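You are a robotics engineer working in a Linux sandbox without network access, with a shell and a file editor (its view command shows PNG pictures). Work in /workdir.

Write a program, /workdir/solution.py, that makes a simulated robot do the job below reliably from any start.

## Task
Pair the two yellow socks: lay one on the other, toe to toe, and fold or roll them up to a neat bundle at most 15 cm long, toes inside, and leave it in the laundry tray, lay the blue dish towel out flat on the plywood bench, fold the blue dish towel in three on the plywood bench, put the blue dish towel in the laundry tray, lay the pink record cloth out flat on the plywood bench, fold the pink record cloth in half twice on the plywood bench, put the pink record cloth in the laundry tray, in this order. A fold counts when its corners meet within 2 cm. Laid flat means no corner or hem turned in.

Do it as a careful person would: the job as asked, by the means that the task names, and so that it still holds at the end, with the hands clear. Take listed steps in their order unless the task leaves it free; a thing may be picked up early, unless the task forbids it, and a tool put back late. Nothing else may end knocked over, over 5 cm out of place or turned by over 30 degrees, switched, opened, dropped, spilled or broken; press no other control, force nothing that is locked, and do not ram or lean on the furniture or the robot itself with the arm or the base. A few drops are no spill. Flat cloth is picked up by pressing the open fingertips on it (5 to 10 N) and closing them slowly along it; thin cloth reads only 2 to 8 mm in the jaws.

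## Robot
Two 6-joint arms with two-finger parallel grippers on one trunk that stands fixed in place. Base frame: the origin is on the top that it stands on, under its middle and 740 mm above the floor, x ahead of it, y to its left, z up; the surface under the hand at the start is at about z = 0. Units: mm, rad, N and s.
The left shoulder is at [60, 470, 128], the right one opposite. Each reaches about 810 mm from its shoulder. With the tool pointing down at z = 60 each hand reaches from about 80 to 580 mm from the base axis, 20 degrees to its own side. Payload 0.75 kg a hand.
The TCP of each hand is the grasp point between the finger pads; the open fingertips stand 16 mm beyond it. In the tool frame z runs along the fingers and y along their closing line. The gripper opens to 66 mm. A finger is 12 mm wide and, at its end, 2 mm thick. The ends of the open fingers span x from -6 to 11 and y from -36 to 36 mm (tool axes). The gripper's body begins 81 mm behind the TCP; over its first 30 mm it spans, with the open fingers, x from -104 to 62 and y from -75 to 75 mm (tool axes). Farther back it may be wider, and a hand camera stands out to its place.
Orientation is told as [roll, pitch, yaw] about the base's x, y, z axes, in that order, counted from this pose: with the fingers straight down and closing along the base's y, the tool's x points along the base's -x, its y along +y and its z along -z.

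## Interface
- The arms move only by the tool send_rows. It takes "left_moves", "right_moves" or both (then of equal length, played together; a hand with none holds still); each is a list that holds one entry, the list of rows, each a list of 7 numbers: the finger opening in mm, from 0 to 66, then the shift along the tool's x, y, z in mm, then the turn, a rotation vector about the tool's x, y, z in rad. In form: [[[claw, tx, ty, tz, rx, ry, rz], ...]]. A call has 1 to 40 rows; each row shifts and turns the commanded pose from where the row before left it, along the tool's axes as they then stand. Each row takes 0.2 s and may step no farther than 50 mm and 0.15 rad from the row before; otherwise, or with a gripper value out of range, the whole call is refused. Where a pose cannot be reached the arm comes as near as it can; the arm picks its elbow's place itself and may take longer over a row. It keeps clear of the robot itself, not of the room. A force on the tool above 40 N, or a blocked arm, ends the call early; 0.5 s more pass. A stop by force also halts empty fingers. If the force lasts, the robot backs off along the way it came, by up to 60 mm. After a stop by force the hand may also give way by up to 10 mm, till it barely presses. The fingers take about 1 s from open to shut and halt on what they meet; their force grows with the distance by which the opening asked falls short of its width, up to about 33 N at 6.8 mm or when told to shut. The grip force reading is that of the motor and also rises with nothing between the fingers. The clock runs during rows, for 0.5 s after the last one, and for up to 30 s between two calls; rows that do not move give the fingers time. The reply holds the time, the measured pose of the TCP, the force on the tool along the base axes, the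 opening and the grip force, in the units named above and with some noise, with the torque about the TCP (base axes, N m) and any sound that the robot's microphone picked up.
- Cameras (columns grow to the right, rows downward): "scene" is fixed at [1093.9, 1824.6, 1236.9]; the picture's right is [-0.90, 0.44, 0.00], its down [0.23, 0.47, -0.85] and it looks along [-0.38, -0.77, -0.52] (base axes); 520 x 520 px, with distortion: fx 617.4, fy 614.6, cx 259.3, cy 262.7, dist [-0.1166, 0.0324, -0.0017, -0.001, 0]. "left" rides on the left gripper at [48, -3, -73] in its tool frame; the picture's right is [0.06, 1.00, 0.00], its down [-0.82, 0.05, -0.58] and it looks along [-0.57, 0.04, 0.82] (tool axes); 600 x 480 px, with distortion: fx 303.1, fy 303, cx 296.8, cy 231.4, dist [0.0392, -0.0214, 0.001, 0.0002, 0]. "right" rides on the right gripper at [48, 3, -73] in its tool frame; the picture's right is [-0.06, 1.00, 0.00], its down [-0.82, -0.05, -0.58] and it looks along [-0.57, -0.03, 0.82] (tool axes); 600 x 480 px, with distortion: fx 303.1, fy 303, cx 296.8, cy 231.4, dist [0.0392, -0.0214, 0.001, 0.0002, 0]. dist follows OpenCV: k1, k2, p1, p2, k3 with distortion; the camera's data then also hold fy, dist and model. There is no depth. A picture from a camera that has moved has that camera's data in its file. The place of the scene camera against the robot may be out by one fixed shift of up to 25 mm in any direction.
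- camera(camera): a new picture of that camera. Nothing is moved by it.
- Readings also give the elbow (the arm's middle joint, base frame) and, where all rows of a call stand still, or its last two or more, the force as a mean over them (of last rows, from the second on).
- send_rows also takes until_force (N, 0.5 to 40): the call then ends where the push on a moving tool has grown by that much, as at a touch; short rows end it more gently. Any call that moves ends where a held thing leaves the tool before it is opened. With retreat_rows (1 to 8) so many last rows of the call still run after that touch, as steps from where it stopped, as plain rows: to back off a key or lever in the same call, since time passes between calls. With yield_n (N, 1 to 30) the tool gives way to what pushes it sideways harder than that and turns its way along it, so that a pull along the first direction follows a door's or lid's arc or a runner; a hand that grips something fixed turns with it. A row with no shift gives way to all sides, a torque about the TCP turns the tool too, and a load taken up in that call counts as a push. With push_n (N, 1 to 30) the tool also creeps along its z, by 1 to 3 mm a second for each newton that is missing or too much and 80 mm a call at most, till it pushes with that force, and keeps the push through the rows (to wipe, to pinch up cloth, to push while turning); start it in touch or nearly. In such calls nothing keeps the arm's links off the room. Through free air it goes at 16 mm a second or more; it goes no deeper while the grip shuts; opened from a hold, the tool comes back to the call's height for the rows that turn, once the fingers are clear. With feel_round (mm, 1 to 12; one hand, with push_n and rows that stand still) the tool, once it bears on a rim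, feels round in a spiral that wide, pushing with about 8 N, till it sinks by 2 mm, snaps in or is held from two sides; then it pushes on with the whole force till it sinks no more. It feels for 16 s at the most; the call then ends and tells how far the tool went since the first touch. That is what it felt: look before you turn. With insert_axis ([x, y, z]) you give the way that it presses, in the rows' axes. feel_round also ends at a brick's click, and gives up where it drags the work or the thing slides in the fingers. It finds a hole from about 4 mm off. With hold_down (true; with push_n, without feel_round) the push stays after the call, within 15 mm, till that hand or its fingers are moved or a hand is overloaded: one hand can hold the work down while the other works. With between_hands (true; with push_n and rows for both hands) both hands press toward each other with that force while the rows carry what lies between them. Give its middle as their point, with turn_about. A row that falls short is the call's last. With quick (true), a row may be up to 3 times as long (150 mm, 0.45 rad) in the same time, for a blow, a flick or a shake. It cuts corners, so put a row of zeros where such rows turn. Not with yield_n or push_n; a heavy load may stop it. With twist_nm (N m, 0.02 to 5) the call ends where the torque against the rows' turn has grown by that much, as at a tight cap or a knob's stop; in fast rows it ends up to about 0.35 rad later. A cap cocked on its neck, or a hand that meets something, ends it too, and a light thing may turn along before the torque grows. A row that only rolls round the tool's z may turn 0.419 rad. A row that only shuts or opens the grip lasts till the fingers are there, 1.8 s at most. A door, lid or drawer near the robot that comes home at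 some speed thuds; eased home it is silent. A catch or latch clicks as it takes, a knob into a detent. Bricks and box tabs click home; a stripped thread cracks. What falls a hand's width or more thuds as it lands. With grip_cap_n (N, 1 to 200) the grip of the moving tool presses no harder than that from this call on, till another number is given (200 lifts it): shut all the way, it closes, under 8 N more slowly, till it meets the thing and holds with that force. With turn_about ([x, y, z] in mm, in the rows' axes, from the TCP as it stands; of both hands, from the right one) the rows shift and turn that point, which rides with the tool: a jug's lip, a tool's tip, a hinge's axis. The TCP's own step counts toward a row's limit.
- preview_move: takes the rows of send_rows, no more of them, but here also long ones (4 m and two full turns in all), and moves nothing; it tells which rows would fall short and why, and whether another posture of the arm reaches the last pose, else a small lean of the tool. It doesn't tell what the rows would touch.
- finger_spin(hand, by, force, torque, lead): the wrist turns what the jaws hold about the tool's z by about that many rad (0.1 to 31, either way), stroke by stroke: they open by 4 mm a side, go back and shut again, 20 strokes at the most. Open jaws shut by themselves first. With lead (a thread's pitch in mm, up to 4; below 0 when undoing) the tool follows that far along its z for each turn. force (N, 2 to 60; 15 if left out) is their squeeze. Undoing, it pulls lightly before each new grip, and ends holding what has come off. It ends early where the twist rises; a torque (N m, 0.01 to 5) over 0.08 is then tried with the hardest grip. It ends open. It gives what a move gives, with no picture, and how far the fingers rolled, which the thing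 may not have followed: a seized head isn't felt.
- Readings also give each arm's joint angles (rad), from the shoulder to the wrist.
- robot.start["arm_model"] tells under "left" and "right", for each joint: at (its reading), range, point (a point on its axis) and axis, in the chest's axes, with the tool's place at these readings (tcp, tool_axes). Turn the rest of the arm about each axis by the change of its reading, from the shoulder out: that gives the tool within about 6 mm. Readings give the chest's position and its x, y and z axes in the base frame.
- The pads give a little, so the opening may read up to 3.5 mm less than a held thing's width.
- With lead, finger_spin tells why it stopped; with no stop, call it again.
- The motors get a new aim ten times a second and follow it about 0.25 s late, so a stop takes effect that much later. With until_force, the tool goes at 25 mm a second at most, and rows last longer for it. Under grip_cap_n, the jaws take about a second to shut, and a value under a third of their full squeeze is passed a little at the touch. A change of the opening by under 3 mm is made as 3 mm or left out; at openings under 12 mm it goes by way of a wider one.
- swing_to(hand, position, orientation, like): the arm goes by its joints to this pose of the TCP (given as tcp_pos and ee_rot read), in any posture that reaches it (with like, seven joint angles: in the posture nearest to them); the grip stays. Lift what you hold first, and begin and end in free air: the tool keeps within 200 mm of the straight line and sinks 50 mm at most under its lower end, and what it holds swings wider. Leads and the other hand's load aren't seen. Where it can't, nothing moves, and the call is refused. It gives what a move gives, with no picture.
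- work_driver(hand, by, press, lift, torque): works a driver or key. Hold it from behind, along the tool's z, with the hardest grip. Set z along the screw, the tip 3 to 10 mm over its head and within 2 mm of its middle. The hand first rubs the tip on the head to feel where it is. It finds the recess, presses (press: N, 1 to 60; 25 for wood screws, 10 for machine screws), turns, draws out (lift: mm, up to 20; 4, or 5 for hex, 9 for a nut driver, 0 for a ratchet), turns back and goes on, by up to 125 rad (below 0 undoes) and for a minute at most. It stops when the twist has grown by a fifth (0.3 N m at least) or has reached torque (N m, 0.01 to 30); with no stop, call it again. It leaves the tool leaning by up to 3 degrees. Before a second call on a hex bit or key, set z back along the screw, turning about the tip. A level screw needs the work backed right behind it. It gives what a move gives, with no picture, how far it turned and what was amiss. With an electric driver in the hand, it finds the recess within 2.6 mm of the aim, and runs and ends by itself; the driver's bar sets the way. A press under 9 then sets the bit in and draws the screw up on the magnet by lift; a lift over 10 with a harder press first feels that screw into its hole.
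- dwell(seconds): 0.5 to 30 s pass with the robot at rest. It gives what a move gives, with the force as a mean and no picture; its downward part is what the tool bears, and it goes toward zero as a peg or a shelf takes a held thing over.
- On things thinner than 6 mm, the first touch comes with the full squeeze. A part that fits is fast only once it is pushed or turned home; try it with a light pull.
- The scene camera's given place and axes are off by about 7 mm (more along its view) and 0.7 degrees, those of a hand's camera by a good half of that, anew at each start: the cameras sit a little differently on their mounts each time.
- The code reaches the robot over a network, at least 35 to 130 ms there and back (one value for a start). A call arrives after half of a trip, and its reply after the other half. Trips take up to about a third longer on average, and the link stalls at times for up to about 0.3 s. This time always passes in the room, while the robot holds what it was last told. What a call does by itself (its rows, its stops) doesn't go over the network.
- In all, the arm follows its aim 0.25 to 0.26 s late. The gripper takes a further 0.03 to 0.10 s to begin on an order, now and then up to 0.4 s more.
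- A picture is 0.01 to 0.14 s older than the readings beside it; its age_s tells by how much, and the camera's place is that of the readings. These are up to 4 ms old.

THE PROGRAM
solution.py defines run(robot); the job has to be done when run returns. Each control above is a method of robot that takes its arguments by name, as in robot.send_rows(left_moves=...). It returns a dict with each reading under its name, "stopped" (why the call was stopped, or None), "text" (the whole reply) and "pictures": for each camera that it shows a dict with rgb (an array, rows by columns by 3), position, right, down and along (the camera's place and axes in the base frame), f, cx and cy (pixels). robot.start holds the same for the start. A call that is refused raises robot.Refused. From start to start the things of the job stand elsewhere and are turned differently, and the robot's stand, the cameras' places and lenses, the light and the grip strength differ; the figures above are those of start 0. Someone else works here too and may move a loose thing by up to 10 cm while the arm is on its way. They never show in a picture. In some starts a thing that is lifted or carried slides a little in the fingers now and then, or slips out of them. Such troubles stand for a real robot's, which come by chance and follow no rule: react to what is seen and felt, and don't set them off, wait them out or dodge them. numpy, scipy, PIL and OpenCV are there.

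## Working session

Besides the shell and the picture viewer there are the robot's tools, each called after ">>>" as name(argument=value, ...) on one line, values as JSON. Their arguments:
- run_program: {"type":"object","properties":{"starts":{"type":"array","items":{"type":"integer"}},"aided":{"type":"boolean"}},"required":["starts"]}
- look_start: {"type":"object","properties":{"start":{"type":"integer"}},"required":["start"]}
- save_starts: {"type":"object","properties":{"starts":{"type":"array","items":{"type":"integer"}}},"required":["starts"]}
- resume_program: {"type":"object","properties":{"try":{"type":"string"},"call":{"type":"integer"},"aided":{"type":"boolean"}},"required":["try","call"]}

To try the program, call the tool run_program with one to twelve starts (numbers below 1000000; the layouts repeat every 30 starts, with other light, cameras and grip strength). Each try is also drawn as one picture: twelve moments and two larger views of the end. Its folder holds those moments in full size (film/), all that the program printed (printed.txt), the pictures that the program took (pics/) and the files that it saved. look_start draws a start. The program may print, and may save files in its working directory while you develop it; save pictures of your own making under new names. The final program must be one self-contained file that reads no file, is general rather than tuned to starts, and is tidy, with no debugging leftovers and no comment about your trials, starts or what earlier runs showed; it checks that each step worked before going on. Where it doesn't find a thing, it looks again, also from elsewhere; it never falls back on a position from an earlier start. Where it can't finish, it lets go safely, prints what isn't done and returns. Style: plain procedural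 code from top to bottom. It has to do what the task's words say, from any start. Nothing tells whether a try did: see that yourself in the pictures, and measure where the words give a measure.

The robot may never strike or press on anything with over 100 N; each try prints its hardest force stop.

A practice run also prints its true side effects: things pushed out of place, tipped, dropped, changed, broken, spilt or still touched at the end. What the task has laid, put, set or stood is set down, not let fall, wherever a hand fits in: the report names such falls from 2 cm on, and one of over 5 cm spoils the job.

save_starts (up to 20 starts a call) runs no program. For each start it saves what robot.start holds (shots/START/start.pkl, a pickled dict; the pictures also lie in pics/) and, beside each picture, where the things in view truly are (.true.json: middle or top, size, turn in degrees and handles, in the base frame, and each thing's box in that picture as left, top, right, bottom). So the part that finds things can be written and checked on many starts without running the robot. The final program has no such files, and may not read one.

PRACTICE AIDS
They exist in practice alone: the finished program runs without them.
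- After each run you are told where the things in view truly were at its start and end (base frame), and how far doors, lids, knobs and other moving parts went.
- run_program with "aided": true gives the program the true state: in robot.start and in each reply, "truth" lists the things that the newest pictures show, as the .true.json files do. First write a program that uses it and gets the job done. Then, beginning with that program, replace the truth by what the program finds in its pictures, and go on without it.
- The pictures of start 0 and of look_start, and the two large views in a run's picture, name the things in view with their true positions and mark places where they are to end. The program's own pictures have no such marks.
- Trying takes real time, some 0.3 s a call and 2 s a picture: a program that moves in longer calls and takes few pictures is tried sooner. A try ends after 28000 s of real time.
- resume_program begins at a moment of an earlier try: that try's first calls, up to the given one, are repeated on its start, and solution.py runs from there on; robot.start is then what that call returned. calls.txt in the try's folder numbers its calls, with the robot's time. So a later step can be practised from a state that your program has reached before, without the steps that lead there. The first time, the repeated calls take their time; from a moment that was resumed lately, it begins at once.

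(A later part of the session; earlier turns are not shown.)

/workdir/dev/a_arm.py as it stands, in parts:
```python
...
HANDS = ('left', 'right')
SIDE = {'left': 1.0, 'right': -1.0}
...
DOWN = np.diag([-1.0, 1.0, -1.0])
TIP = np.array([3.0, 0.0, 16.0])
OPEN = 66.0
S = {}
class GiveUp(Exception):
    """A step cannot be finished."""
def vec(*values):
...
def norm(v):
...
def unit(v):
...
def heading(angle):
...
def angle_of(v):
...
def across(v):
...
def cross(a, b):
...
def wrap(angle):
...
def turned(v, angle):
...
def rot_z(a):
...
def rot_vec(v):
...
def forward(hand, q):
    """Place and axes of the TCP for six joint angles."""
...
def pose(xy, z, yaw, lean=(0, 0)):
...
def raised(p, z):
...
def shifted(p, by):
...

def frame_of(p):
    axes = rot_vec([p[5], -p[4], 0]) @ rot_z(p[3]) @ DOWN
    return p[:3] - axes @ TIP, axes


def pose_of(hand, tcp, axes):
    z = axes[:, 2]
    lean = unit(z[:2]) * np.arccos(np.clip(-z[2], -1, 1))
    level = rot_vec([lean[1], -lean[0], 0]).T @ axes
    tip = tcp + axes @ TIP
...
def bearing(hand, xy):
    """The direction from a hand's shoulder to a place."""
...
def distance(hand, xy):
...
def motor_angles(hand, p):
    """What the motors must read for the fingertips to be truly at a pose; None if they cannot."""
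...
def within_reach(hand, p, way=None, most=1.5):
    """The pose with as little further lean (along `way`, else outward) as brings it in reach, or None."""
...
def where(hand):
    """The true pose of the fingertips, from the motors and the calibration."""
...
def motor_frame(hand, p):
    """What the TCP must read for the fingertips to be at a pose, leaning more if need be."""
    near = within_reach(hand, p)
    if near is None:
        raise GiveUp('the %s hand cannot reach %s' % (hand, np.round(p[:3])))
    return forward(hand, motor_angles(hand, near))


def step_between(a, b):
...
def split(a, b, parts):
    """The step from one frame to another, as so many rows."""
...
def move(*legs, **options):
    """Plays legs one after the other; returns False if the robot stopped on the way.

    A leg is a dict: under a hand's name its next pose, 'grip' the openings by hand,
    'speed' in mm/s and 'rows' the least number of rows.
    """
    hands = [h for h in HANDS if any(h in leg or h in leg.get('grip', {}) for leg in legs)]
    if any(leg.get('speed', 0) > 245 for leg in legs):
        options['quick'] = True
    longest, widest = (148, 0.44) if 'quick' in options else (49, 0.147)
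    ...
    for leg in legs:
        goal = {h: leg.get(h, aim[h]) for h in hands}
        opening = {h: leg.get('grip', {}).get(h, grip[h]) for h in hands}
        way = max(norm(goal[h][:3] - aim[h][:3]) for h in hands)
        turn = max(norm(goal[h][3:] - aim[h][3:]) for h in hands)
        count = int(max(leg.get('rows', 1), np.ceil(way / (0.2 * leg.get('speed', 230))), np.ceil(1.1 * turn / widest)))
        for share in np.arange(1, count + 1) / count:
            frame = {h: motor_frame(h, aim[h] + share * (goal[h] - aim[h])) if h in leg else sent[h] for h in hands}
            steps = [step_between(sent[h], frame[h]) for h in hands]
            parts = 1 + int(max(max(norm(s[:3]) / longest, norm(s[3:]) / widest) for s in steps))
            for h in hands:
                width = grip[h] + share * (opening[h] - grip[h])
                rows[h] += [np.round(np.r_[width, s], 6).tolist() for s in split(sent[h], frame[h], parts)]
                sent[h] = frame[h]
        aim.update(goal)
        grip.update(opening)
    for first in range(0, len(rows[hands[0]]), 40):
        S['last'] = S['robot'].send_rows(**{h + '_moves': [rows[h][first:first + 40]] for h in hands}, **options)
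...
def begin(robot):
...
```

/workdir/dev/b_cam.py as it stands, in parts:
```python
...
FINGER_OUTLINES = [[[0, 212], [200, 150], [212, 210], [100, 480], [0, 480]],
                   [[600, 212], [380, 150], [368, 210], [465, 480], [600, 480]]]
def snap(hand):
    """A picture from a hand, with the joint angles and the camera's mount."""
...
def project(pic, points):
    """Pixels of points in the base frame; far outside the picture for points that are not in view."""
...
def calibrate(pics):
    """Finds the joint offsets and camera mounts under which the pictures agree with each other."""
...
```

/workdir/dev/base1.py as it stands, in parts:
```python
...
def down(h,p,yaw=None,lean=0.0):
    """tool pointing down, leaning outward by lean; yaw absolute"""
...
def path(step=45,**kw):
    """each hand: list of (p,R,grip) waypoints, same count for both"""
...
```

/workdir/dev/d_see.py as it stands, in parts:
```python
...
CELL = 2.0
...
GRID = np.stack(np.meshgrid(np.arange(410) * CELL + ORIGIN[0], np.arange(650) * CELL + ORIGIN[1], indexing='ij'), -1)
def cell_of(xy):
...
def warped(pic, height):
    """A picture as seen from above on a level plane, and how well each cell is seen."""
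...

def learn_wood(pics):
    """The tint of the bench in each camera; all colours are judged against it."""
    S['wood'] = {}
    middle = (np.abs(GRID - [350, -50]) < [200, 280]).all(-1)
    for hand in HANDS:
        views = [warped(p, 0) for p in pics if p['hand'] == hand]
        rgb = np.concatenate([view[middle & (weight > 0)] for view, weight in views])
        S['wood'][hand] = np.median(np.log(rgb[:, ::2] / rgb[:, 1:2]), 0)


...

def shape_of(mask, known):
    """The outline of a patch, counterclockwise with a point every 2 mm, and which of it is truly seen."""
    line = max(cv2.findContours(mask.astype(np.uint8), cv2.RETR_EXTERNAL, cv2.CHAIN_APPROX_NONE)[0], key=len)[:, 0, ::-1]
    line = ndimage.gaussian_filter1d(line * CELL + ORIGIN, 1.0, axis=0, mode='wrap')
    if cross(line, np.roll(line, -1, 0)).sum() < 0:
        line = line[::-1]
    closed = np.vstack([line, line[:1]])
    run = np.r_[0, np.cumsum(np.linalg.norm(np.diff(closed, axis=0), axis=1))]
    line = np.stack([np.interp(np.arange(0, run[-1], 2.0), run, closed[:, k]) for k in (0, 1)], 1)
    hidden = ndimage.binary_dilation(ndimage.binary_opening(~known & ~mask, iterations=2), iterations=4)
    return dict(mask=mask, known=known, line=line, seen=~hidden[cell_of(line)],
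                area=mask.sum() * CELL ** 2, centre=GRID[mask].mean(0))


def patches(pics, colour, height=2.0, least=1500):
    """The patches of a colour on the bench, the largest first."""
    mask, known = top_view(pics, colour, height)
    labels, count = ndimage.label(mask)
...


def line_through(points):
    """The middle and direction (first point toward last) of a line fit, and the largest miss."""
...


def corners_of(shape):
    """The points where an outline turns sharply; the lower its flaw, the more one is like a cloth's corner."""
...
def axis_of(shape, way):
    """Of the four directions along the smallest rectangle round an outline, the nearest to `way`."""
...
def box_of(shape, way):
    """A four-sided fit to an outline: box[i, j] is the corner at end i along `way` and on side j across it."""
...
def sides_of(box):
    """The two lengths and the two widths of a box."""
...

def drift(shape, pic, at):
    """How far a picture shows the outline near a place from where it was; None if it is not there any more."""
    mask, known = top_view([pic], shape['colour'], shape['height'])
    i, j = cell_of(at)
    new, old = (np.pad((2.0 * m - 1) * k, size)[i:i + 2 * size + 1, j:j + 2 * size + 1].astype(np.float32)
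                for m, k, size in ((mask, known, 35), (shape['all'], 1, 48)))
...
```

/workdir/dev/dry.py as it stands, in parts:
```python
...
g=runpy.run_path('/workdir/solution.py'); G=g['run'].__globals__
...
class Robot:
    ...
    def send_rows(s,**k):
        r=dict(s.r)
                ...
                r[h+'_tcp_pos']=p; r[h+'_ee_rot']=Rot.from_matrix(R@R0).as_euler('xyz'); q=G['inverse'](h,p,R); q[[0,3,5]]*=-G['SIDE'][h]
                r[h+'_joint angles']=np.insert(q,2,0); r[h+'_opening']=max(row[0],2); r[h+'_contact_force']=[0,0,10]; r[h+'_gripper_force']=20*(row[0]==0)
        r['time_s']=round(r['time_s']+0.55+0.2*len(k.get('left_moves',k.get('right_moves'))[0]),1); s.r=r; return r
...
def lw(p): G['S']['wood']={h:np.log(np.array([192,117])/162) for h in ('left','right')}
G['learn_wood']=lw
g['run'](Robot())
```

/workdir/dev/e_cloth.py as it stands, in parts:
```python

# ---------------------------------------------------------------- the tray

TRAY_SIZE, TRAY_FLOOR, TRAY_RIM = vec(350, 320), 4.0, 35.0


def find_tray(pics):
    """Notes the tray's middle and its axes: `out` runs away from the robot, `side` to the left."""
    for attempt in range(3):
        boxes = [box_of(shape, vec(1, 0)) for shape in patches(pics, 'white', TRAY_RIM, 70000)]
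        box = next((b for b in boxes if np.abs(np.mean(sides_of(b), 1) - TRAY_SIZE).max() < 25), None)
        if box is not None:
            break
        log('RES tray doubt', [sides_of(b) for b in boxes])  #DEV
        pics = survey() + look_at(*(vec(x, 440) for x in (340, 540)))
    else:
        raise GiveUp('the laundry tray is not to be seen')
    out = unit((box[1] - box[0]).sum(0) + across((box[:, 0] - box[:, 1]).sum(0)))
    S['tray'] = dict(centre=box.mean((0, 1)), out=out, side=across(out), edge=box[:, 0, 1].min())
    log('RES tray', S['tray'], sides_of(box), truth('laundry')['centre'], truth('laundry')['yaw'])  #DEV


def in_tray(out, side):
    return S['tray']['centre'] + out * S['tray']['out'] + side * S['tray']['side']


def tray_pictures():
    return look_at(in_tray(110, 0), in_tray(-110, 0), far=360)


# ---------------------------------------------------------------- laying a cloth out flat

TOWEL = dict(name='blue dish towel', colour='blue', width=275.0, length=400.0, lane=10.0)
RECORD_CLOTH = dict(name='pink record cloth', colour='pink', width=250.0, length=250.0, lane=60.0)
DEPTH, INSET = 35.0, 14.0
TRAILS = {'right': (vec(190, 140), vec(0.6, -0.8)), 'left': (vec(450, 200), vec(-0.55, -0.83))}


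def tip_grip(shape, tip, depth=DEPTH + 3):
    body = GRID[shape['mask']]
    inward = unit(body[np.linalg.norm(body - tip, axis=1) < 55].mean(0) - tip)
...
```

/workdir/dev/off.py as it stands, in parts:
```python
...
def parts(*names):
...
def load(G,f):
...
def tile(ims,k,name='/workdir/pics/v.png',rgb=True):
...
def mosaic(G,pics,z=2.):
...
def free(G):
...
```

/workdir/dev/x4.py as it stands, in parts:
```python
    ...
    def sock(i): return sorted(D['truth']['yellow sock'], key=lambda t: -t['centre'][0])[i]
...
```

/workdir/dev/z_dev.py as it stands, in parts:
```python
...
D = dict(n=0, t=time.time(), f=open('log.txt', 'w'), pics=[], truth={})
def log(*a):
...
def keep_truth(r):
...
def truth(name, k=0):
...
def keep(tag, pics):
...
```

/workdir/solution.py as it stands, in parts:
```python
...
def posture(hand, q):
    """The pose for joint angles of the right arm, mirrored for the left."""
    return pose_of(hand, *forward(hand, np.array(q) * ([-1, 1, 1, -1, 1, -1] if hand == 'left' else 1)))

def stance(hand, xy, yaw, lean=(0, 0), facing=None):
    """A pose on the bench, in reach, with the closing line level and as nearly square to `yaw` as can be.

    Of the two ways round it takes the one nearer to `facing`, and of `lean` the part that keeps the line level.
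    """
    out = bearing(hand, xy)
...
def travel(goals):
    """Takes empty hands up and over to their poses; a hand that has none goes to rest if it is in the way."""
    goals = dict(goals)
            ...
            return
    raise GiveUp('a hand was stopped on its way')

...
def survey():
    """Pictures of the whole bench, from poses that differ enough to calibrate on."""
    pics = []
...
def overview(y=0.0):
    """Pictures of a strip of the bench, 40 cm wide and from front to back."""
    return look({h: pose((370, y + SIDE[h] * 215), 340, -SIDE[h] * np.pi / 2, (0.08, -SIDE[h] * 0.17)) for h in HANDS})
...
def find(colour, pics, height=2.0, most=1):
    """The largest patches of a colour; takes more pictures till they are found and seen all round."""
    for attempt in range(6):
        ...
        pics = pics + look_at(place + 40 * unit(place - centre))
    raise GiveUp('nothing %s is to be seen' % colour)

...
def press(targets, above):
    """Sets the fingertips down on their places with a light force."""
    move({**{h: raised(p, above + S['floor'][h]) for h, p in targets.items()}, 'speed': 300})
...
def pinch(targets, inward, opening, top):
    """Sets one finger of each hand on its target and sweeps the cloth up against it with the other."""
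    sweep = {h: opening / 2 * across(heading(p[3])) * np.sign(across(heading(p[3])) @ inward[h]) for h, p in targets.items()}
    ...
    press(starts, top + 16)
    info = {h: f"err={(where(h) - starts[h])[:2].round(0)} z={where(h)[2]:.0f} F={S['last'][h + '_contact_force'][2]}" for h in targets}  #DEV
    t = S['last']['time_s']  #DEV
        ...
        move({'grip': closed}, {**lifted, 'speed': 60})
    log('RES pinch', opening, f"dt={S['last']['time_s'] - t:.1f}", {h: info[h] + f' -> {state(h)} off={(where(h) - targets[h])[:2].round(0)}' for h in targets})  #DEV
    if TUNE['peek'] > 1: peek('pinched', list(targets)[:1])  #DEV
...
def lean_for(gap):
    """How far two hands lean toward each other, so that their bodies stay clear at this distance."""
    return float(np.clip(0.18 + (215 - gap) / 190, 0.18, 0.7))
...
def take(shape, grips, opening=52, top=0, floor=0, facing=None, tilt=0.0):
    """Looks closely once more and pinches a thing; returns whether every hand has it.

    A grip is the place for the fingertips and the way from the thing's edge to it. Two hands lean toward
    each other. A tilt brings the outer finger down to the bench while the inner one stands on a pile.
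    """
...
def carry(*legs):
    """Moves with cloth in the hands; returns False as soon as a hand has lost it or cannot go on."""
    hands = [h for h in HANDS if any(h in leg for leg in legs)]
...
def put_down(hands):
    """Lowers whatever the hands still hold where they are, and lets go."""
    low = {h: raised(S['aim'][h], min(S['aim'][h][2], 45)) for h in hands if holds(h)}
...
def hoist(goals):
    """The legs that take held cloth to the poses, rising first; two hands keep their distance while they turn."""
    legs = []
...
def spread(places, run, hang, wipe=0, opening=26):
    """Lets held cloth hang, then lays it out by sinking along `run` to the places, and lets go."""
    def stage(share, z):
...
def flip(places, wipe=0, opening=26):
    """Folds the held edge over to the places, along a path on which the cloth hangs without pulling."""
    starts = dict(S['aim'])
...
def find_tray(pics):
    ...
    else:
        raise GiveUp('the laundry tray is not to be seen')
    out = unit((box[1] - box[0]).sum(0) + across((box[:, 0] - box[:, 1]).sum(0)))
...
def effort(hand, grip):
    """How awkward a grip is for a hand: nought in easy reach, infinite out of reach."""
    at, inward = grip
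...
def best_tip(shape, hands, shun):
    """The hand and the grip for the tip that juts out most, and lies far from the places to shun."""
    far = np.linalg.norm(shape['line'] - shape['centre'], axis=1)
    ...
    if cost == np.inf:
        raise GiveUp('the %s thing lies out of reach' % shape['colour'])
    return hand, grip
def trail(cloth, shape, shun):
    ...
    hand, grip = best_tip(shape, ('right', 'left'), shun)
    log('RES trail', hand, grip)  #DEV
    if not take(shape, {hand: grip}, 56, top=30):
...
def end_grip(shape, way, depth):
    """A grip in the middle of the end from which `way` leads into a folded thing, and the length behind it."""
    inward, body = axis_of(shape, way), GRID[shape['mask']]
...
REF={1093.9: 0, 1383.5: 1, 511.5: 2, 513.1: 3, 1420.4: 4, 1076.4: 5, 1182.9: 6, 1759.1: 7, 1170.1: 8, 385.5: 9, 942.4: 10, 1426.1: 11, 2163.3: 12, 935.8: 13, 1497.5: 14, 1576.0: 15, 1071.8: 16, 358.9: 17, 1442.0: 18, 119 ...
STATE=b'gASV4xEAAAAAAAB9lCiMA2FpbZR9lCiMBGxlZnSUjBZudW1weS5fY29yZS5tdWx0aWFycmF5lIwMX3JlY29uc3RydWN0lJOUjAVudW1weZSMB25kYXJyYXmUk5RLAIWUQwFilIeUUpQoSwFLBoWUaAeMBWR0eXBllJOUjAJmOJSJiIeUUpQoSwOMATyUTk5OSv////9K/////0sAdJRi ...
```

View /workdir/pics/v.png

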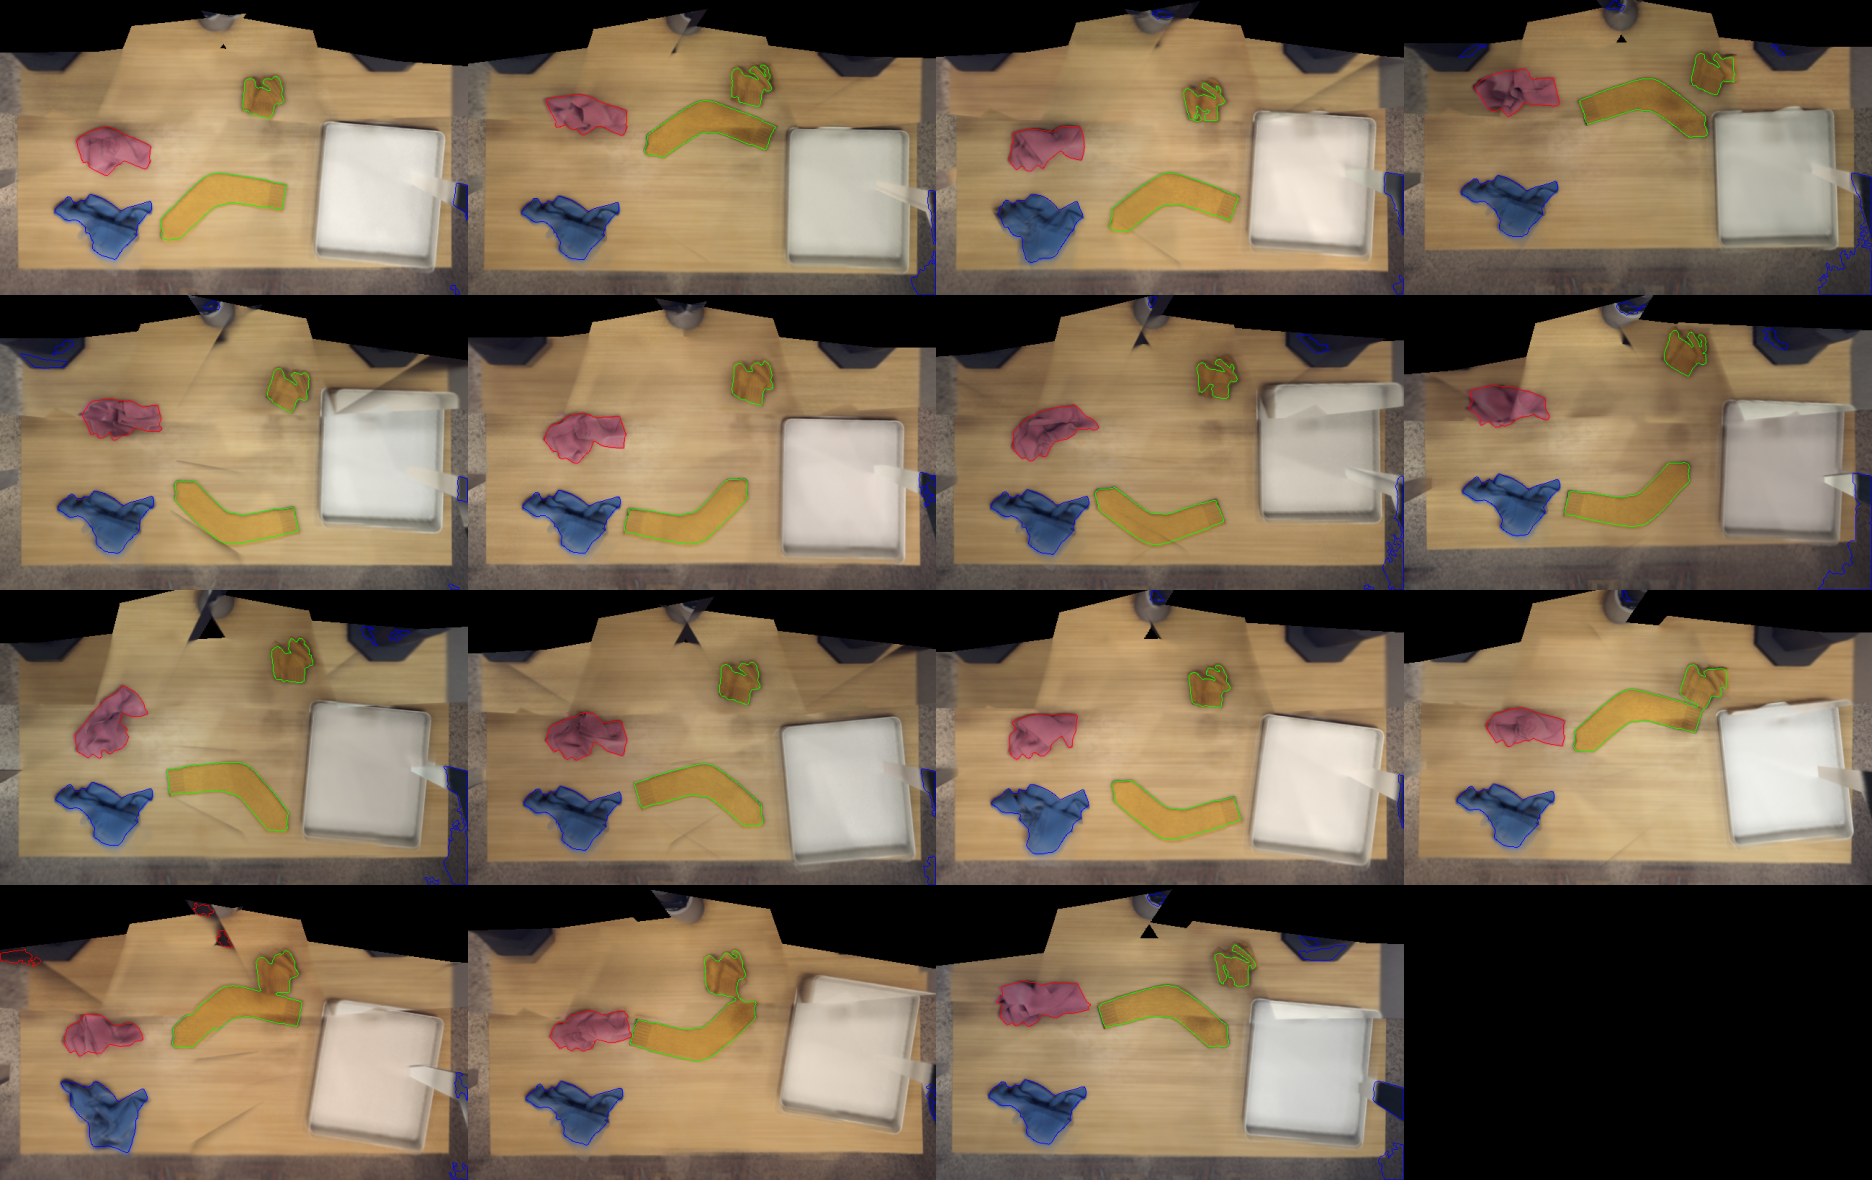

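```bash
cd /workdir; mkdir -p dev/old1; cp dev/[a-f]_*.py dev/x_common.py dev/old1/
python3 - <<'P'
import re
a=open('dev/a_arm.py').read()
a=a.replace('''    """What the TCP must read for the fingertips to be at a pose, leaning more if need be."""
    near = within_reach(hand, p)
    if near is None:
        raise GiveUp('the %s hand cannot reach %s' % (hand, np.round(p[:3])))
    return forward(hand, motor_angles(hand, near))''','''    """What the TCP must read for the fingertips to be at a pose, leaning more if need be; None if out of reach."""
    near = within_reach(hand, p)
    return None if near is None else forward(hand, motor_angles(hand, near))''')
a=a.replace('''returns False if the robot stopped on the way.''','''returns False if they are out of reach or the robot stopped on the way.''')
a=a.replace('''            steps = [step_between(sent[h], frame[h]) for h in hands]
''','''            if None in frame.values():
                log('RES unreachable', aim, goal)  #DEV
                return False
            steps = [step_between(sent[h], frame[h]) for h in hands]
''')
a=a.replace('''def frame_of(p):
    axes = rot_vec([p[5], -p[4], 0]) @ rot_z(p[3]) @ DOWN
    return p[:3] - axes @ TIP, axes
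''','''def frame_of(p):
    axes = rot_vec([p[5], -p[4], 0]) @ rot_z(p[3]) @ DOWN
    return p[:3] - axes @ TIP, axes


def backed(p, by):
    """A pose drawn back along the fingers."""
    return p - np.r_[by * frame_of(p)[1][:, 2], 0, 0, 0]
''')
open('dev/a_arm.py','w').write(a)

d=open('dev/d_see.py').read()
i,j=d.index('def learn_wood'),d.index('def shape_of')
d=d[:i]+'''def learn_bench(pics):
    """Notes the tint of the bench in each camera, against which all colours are judged, and how far it reaches."""
    S['wood'] = {}
    middle = (np.abs(GRID - [350, -50]) < [200, 280]).all(-1)
    for hand in HANDS:
        views = [warped(p, 0) for p in pics if p['hand'] == hand]
        rgb = np.concatenate([view[middle & (weight > 0)] for view, weight in views])
        S['wood'][hand] = np.median(np.log(rgb[:, ::2] / rgb[:, 1:2]), 0)
    wood = ndimage.binary_opening(top_view(pics, 'wood', 0.0)[0], iterations=5)
    hull = cv2.convexHull(np.argwhere(wood)[:, ::-1].astype(np.int32))
    S['bench'] = cv2.fillConvexPoly(np.zeros(wood.shape, np.uint8), hull, 1) > 0
    for hand in HANDS:
        S['bench'] &= np.linalg.norm(GRID - S['shoulder'][hand][:2], axis=-1) > 130


def likeness(rgb, hand, colour):
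    """Above zero where the colour is seen."""
    red, blue = np.moveaxis(np.log(rgb[..., ::2] / rgb[..., 1:2]) - S['wood'][hand], -1, 0)
    if colour == 'yellow':
        score = np.minimum(-blue - 0.23, 0.45 - np.abs(red - 0.1))
    elif colour == 'blue':
        score = np.minimum(-red - 0.15, blue - 0.39)
    elif colour == 'pink':
        score = np.minimum(red + 0.6 * blue - 0.28, np.minimum(red, blue - 0.05))
    elif colour == 'wood':
        score = np.minimum(0.12 - np.abs(red), 0.14 - np.abs(blue))
    else:
        score = np.minimum(np.minimum(0.17 - np.abs(blue - 0.31), 0.16 - np.abs(red + 0.16)), rgb[..., 1] / 80 - 1)
    return np.clip(score, -0.15, 0.15)


def top_view(pics, colour, height):
    """Where on the bench the pictures show a colour, and where they show anything."""
    for pic in pics:
        if (colour, height) not in pic:
            rgb, weight = warped(pic, height)
            seen = weight > 0
            rgb, score = rgb[seen], np.zeros_like(weight)
            score[seen] = likeness(rgb, pic['hand'], colour)
            bright = rgb.max(-1)
            weight[seen] *= (bright > 62) | ((bright > 28) & (score[seen] > 0.1))
            pic[colour, height] = weight * score, weight
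    total, sure = np.sum([pic[colour, height] for pic in pics], 0)
    known = sure > 1e-5
    score = cv2.GaussianBlur(np.where(known, total / (sure + 1e-12), -0.05), (0, 0), 0.8)
    return ndimage.binary_opening(score > 0), known


'''+d[j:]
i,j=d.index('def patches'),d.index('def line_through')
d=d[:i]+'''def patches(pics, colour, height):
    """The patches of a colour on the bench, the largest first."""
    mask, known = top_view(pics, colour, height)
    mask = ndimage.binary_fill_holes(mask)
    labels, count = ndimage.label(mask)
    sizes = np.bincount(labels.ravel(), minlength=count + 1)[1:] * CELL ** 2
    shapes = [shape_of(labels == k + 1, known) for k in np.argsort(-sizes) if sizes[k] > 3000]
    return [dict(s, colour=colour, height=height, all=mask) for s in shapes if S['bench'][cell_of(s['centre'])]]


'''+d[j:]
d=d.replace('''def drift(shape''','''def size_of(shape):
    """The width and the length of the smallest rectangle round an outline."""
    return np.sort(cv2.minAreaRect(shape['line'].astype(np.float32))[1])


def drift(shape''')
d=d.replace('''    mask, known = top_view([pic], shape['colour'], shape['height'])
''','''    mask, known = top_view([pic], shape['colour'], shape['height'])
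    mask = ndimage.binary_fill_holes(mask)
''')
d+='''

# ---------------------------------------------------------------- the tray

TRAY_SIZE, TRAY_FLOOR, TRAY_RIM = vec(350, 320), 4.0, 35.0


def beyond_rim(points, tray):
    """How far places lie outside a tray's rim; below zero inside it."""
    return (np.abs((points - tray['centre']) @ np.c_[tray['out'], tray['side']]) - TRAY_SIZE / 2).max(-1)


def fit_tray(pics):
    """Where an outline of the tray's size best parts white from wood; None if it fits nowhere.

    Of the tray's axes, `out` runs away from the robot and `side` to its left.
    """
    white = top_view(pics, 'white', TRAY_RIM)[0].astype(np.float32) - top_view(pics, 'wood', TRAY_RIM)[0]
    around = np.stack(np.mgrid[-125:126, -125:126], -1) * CELL
    best, most = None, 0.45
    for yaw in np.radians(np.arange(-30, 31)):
        tray = dict(centre=vec(0, 0), out=heading(yaw), side=across(heading(yaw)))
        gap = beyond_rim(around, tray)
        ring = -np.sign(gap) * np.maximum(22 - np.abs(gap), 0)
        fit = cv2.filter2D(white, -1, (ring / np.abs(ring).sum()).astype(np.float32), borderType=cv2.BORDER_CONSTANT)
        if fit.max() > most:
            best, most = dict(tray, centre=GRID[np.unravel_index(fit.argmax(), fit.shape)]), fit.max()
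    log('RES tray', best and (best['centre'], np.degrees(angle_of(best['out'])).round()), round(float(most), 2), truth('laundry')['centre'], truth('laundry')['yaw'])  #DEV
    return best


def in_tray(out, side):
    return S['tray']['centre'] + out * S['tray']['out'] + side * S['tray']['side']


def tray_edge():
    """How far to the left the bench is free of the tray."""
    return min(in_tray(end * TRAY_SIZE[0] / 2, -TRAY_SIZE[1] / 2)[1] for end in (-1, 1))
'''
open('dev/d_see.py','w').write(d)
P
cat > dev/t4.py <<'P'
import sys,time; sys.path.insert(0,'/workdir/dev')
from off import *
np.set_printoptions(precision=1,suppress=True)
G=parts('a_arm','b_cam','d_see'); free(G); ims=[]; G['log']=lambda*a:print(*a[1:],end=' ')
for a in sys.argv[1:]:
    run,sel=a.split(':'); fs=sorted(glob.glob(f'/workdir/runs/{run}/v*.pkl'))
    for grp in sel.split(','):
        pics=[]
        for i in grp.split('+'): d=load(G,fs[int(i)-1]); pics+=d['pics']
        G['truth']=lambda n:[v for k,v in d['truth'].items() if n in k][0][0]
        if grp=='1': G['learn_bench'](pics)
        t=time.time(); T=G['fit_tray'](pics); print(a,round(time.time()-t,1))
        m=mosaic(G,pics,35.); w=G['top_view'](pics,'white',35.)[0]; wd=G['top_view'](pics,'wood',35.)[0]
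        m[w,0]//=2; m[wd,2]//=3
        if T: m[np.abs(G['beyond_rim'](G['GRID'],T))<1.2]=(255,0,0)
        if grp=='1': b=G['S']['bench']; m[b^G['ndimage'].binary_erosion(b)]=(0,255,0)
        ims.append(np.ascontiguousarray(m[40:410,350:650]))
tile(ims,6)
P
python3 dev/t4.py $(for s in 0 1 2 3 4 5 6 7 8 9 10 11; do echo 013_start$s:1; done) 009_start12:1 009_start13:1 013_start4:47+48 013_start1:39+40 013_start2:21+22 013_start5:28+29
```

```text
(array([484., 442.]), np.float64(-4.0)) 0.73 [488.0, 440.0, 18.0] 85.0 013_start0:1 2.4
(array([494., 444.]), np.float64(0.0)) 0.81 [484.0, 447.0, 18.0] 89.0 013_start1:1 2.2
(array([404., 450.]), np.float64(-2.0)) 0.76 [403.0, 449.0, 18.0] 88.0 013_start2:1 2.8
(array([482., 430.]), np.float64(0.0)) 0.77 [482.0, 432.0, 18.0] 89.0 013_start3:1 2.1
(array([386., 454.]), np.float64(0.0)) 0.75 [386.0, 456.0, 18.0] 91.0 013_start4:1 2.3
(array([434., 440.]), np.float64(-2.0)) 0.74 [443.0, 432.0, 18.0] 87.0 013_start5:1 2.4
(array([458., 408.]), np.float64(-5.0)) 0.91 [464.0, 410.0, 18.0] 85.0 013_start6:1 2.9
(array([498., 440.]), np.float64(5.0)) 0.61 [501.0, 439.0, 18.0] 95.0 013_start7:1 2.1
(array([496., 446.]), np.float64(-7.0)) 0.69 [498.0, 444.0, 18.0] 82.0 013_start8:1 3.0
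(array([452., 446.]), np.float64(6.0)) 0.79 [444.0, 451.0, 18.0] 97.0 013_start9:1 2.2
(array([456., 434.]), np.float64(-4.0)) 0.72 [456.0, 435.0, 18.0] 86.0 013_start10:1 2.6
(array([442., 422.]), np.float64(2.0)) 0.68 [451.0, 423.0, 18.0] 92.0 013_start11:1 2.0
(array([472., 432.]), np.float64(-9.0)) 0.81 [473.0, 428.0, 18.0] 81.0 009_start12:1 2.4
(array([412., 448.]), np.float64(-10.0)) 0.65 [415.0, 445.0, 18.0] 80.0 009_start13:1 2.7
(array([390., 454.]), np.float64(0.0)) 0.64 [386.0, 456.0, 18.0] 91.0 013_start4:47+48 1.4
(array([494., 444.]), np.float64(-1.0)) 0.79 [484.0, 447.0, 18.0] 89.0 013_start1:39+40 1.3
(array([404., 450.]), np.float64(-2.0)) 0.76 [404.0, 449.0, 18.0] 88.0 013_start2:21+22 1.4
(array([438., 440.]), np.float64(-2.0)) 0.77 [443.0, 432.0, 18.0] 87.0 013_start5:28+29 1.2
```

```bash
cd /workdir; cat > dev/c_hand.py <<'P'


# ---------------------------------------------------------------- going places and looking

SURVEY = [(0.15, -0.15, 1.45, 0, 1.85, 0.15), (0.2, -0.5, 2.0, 0, 1.2, -0.3), (0.7, 0.1, 1.5, 0, 1.55, 0.6),
          (0.5, 0.1, 0.9, 0, 2.1, -0.8), (0.85, 0.15, 0.65, 0, 2.05, 0), (0.6, 0.35, 0.9, 0, 1.9, 0.9),
          (0.6, 0.12, 0.92, 0.7, 1.87, 0.98)]
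FAST, REACH = 480, 715


def other(hand):
    return HANDS[1 - HANDS.index(hand)]


def posture(hand, q):
    """The pose for joint angles of the right arm, mirrored for the left."""
    return pose_of(hand, *forward(hand, np.array(q) * ([-1, 1, 1, -1, 1, -1] if hand == 'left' else 1)))


def rest(hand):
    return pose((270, SIDE[hand] * 440), 260, -SIDE[hand] * 0.3)


def travel(goals, opening=OPEN):
    """Takes empty hands up and over to their poses; a hand that has none goes to rest if it is in the way."""
    goals = dict(goals)
    for hand in HANDS:
        if hand not in goals and norm(S['aim'][hand][:2] - goals[other(hand)][:2]) < 420:
            goals[hand] = rest(hand)
    for attempt in range(4):
        up = {h: raised(S['aim'][h], 110) for h in goals if S['aim'][h][2] < 100 and norm((S['aim'][h] - goals[h])[:2]) > 60}
        legs = [{**up, 'speed': 350}] if up else []
        if attempt > 1:
            legs.append({h: rest(h) for h in HANDS})
        if move(*legs, {**goals, 'grip': dict.fromkeys(goals, opening), 'speed': FAST}, {'rows': 1}):
            return
    raise GiveUp('a hand was stopped on its way')


def look(goals):
    travel(goals)
    pics = [snap(h) for h in goals]
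    keep('look', pics)  #DEV
    return pics


def survey():
    """Pictures of the whole bench, from poses that differ enough to calibrate on."""
    pics = []
    for q in SURVEY:
        travel({h: posture(h, q) for h in HANDS})
        pics += [snap(h) for h in HANDS]
    return pics


def overview(y=0.0):
    """Pictures of a strip of the bench, 40 cm wide and from front to back."""
    return look({h: pose((370, y + SIDE[h] * 215), 340, -SIDE[h] * np.pi / 2, (0.08, -SIDE[h] * 0.17)) for h in HANDS})


def look_at(xy):
    """A picture of a place from above, by the nearer hand."""
    hand = min(HANDS, key=lambda h: distance(h, xy))
    out = bearing(hand, xy)
    xy = S['shoulder'][hand][:2] + np.clip(distance(hand, xy), 260, 800) * heading(out)
    for lean in np.arange(0, 1.3, 0.05):
        goal = pose(xy - (35 + 320 * np.sin(lean)) * heading(out), 320 * np.cos(lean), out, lean * heading(out))
        goal[0] = max(goal[0], 170)
        if motor_angles(hand, goal) is not None:
            break
    return look({hand: goal})


def find(colour, pics, height=2.0, most=1):
    """The largest patches of a colour; takes more pictures till they are found and seen all round."""
    for attempt in range(6):
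        found = patches(pics, colour, height)[:most]
        if not found or found[0]['area'] < 6000:
            pics = survey()
            continue
        hidden = [(s['line'][~s['seen']], s['centre']) for s in found if (~s['seen']).sum() > 8]
        if not hidden or attempt > 3:
            keep('find', pics)  #DEV
            return found
        points, centre = hidden[0]
        first = points[np.random.default_rng(attempt).integers(len(points))]
        place = points[np.linalg.norm(points - first, axis=1) < 120].mean(0)
        pics = pics + look_at(place + 40 * unit(place - centre))
    raise GiveUp('nothing %s is to be seen' % colour)


def tray_pictures():
    """Pictures of both halves of the tray."""
    centre = in_tray(-50, 0)
    return [look({'left': pose(centre + vec(0, 55 * way), 360, way * np.pi / 2, (0.12, 0))})[0] for way in (1, -1)]


def find_tray(pics):
    for attempt in range(3):
        tray = fit_tray(pics)
        if tray:
            S['tray'] = tray
            return
        pics = survey()
    raise GiveUp('the laundry tray is not to be seen')


# ---------------------------------------------------------------- where and how to stand on a cloth

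# A grip is the place where one fingertip stands on the cloth, and the way from the cloth's edge to that place.
DEPTH, INSET, RIM_GAP = 35.0, 16.0, 24.0


def stance(hand, xy, yaw, lean=(0, 0), facing=0.0):
    """A pose on the bench, in reach, with the closing line level and as nearly square to `yaw` as can be.

    Of the two ways round it takes the one nearer to `facing`, and of `lean` the part that keeps the line level.
    """
    out = bearing(hand, xy)
    xy = S['shoulder'][hand][:2] + np.clip(distance(hand, xy), 150, REACH) * heading(out)
    spare = 18 * heading(out)
    for share in np.linspace(1, 0, 11):
        ahead = out + share * wrap(2 * (yaw - out)) / 2
        way, behind = heading(ahead), out + wrap(ahead + np.pi - out)
        turn = behind if np.cos(ahead - facing) < 0 and abs(behind - out) < 2.6 else ahead
        found = within_reach(hand, pose(xy + spare, 0, turn, way * (way @ lean)), way, 1 - 0.25 * share - way @ lean)
        if found is not None:
            break
    else:
        found = pose(xy + spare, 0, out)
    return raised(shifted(found, -spare), TRAY_FLOOR * (beyond_rim(xy, S['tray']) < 0))


def lean_for(gap):
    """How far two hands lean toward each other, so that their bodies stay clear at this distance."""
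    return float(np.clip(0.18 + (215 - gap) / 190, 0.18, 0.7))


def stances(grips, turns=None):
    """The poses for grips, such that the hands can go on to turn by so much."""
    poses = {}
    for hand, (at, inward) in grips.items():
        span = grips.get(other(hand), grips[hand])[0] - at
        facing = (bearing(hand, at) - SIDE[hand] - turns[hand]) / 2 if turns else S['aim'][hand][3]
        poses[hand] = stance(hand, at, angle_of(inward) + np.pi / 2, lean_for(norm(span)) * unit(span), facing)
    return poses


def clears_rim(grip, opening=OPEN):
    gaps = beyond_rim(grip[0] - np.outer([0, opening], grip[1]), S['tray'])
    return gaps.min() > RIM_GAP or gaps.max() < -RIM_GAP


def off_rim(grip, opening=OPEN):
    """The grip, moved deeper into the cloth where a finger would meet the tray's rim; None if that is no help."""
    deeper = [(grip[0] + more * grip[1], grip[1]) for more in range(0, 50, 4)]
    return next((g for g in deeper if clears_rim(g, opening)), None)


def effort(hand, grip):
    """How awkward a grip is for a hand: nought in easy reach, infinite out of reach."""
    at, inward = grip
    if distance(hand, at) > REACH or not clears_rim(grip, 56):
        return np.inf
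    p = stance(hand, at, angle_of(inward) + np.pi / 2)
    cramped = max(0, 220 - distance(hand, at)) / 30 + max(0, 150 - at[0]) / 15
    return norm(p[4:]) + 5 * abs(heading(p[3]) @ inward) + cramped


def handier(grip):
    return min(HANDS, key=lambda h: (effort(h, grip) + distance(h, grip[0]) / 1000, distance(h, grip[0])))


def moved_to(hand, xy, z, turn=0.0):
    """A hand's present pose, moved to a place and turned as far as its wrist allows."""
    out = bearing(hand, xy)
    return pose(xy, z, out + np.clip(S['aim'][hand][3] + turn - out, -2.7, 2.7))


# ---------------------------------------------------------------- pinching and stroking

def holds(hand):
    return S['grip'][hand] == 0 and S['last'][hand + '_opening'] > 0.4


def press(targets, above):
    """Sets the fingertips down on their places with a light force."""
    move({**{h: raised(p, above + S['floor'][h]) for h, p in targets.items()}, 'speed': 300})
    aims = {h: shifted(p, (p - where(h))[:2] - 3 * heading(bearing(h, p))) for h, p in targets.items()}
    depth = {h: S['floor'][h] - 6 + targets[h][2] for h in targets}
    for attempt in range(6):
        move({**{h: raised(aims[h], depth[h]) for h in targets}, 'speed': 100}, {'rows': 1})
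        light = [h for h in targets if S['last'][h + '_contact_force'][2] < 7]
        if not light:
            break
        for h in light:
            depth[h] -= 4
    for h in targets:
        S['floor'][h] = float(np.clip(where(h)[2] - targets[h][2], -10, 8))


def pinch(targets, inward, opening, top):
    """Sets one finger of each hand on its target and sweeps the cloth up against it with the other."""
    sweep = {h: opening / 2 * across(heading(p[3])) * np.sign(across(heading(p[3])) @ inward[h]) for h, p in targets.items()}
    starts = {h: shifted(p, -sweep[h]) for h, p in targets.items()}
    move({**{h: raised(p, top + 60) for h, p in starts.items()}, 'grip': dict.fromkeys(targets, opening), 'speed': FAST})
    press(starts, top + 16)
    info = {h: f"err={(where(h) - starts[h])[:2].round(0)} z={where(h)[2]:.0f} F={S['last'][h + '_contact_force'][2]}" for h in targets}  #DEV
    shut = {h: shifted(S['aim'][h], sweep[h]) for h in targets}
    lifted = {h: raised(p, p[2] + S['floor'][h] + 30) for h, p in targets.items()}
    closed = dict.fromkeys(targets, 0)
    if not move({**shut, 'grip': closed, 'rows': 6}, {'rows': 2}, {**lifted, 'speed': 60}, {'rows': 1}):
        move({'grip': closed}, {**lifted, 'speed': 60})
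    log('RES pinch', opening, {h: info[h] + f' -> {state(h)} off={(where(h) - targets[h])[:2].round(0)} lean={targets[h][4:]}' for h in targets})  #DEV
    return all(holds(h) for h in targets)


def take(shape, grips, turns, opening=52, top=0, tilt=0.0):
    """Looks closely once more and pinches a thing; returns whether every hand has it.

    A tilt brings the outer finger down to the bench while the inner one stands on a pile.
    """
    targets = {h: p + np.r_[0, 0, 0, 0, tilt * grips[h][1]] for h, p in stances(grips, turns).items()}
    pics = look({h: backed(raised(p, top), 150) for h, p in targets.items()})
    drifts = {pic['hand']: drift(shape, pic, grips[pic['hand']][0]) for pic in pics}
    S['doubted'] = not S['doubted'] and any(d is None for d in drifts.values())
    if S['doubted']:
        log('RES doubted')  #DEV
        return False
    targets = {h: shifted(p, vec(0, 0) if drifts[h] is None else drifts[h]) for h, p in targets.items()}
    if pinch(targets, {h: grips[h][1] for h in grips}, opening, top):
        return True
    put_down(grips)
    return False


def stroke(grips, top=0):
    """Pins cloth with one finger and opens the other outward over it, which lays a curled hem or corner down."""
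    grips = {h: off_rim(grip) for h, grip in grips.items() if off_rim(grip) and distance(h, grip[0]) < REACH}
    if not grips:
        return
    pins = {h: p - np.r_[0, 0, 0, 0, 0.05 * grips[h][1]] for h, p in stances(grips).items()}
    travel({h: raised(p, top + 60) for h, p in pins.items()}, 4)
    press(pins, top + 22)
    if TUNE['peek']: peek('pin', list(pins)[:1])  #DEV
    ends = {h: shifted(S['aim'][h], -31 * grips[h][1]) for h in pins}
    move({**ends, 'grip': dict.fromkeys(pins, OPEN), 'rows': 7}, {'rows': 1},
         {**{h: raised(p, top + 60) for h, p in ends.items()}, 'speed': 150})


# ---------------------------------------------------------------- carrying and letting go

def carry(*legs):
    """Moves with cloth in the hands; returns False as soon as a hand has lost it or cannot go on."""
    hands = [h for h in HANDS if any(h in leg for leg in legs)]
    for attempt in range(4):
        if not all(holds(h) for h in hands):
            break
        if move(*legs):
            return all(holds(h) for h in hands)
        gaps = [sum(norm(leg[h][:3] - S['aim'][h][:3]) for h in hands if h in leg) or np.inf for leg in legs]
        legs = legs[int(np.argmin(gaps)):]
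    log('RES lost', {h: state(h) for h in hands})  #DEV
    return False


def let_go(hands, opening):
    """Opens the fingers and draws them off upward."""
    above = {h: raised(S['aim'][h], S['aim'][h][2] + 65) for h in hands}
    for attempt in range(3):
        if move({'grip': dict.fromkeys(hands, opening)}, {**above, 'speed': 200}):
            break


def put_down(hands):
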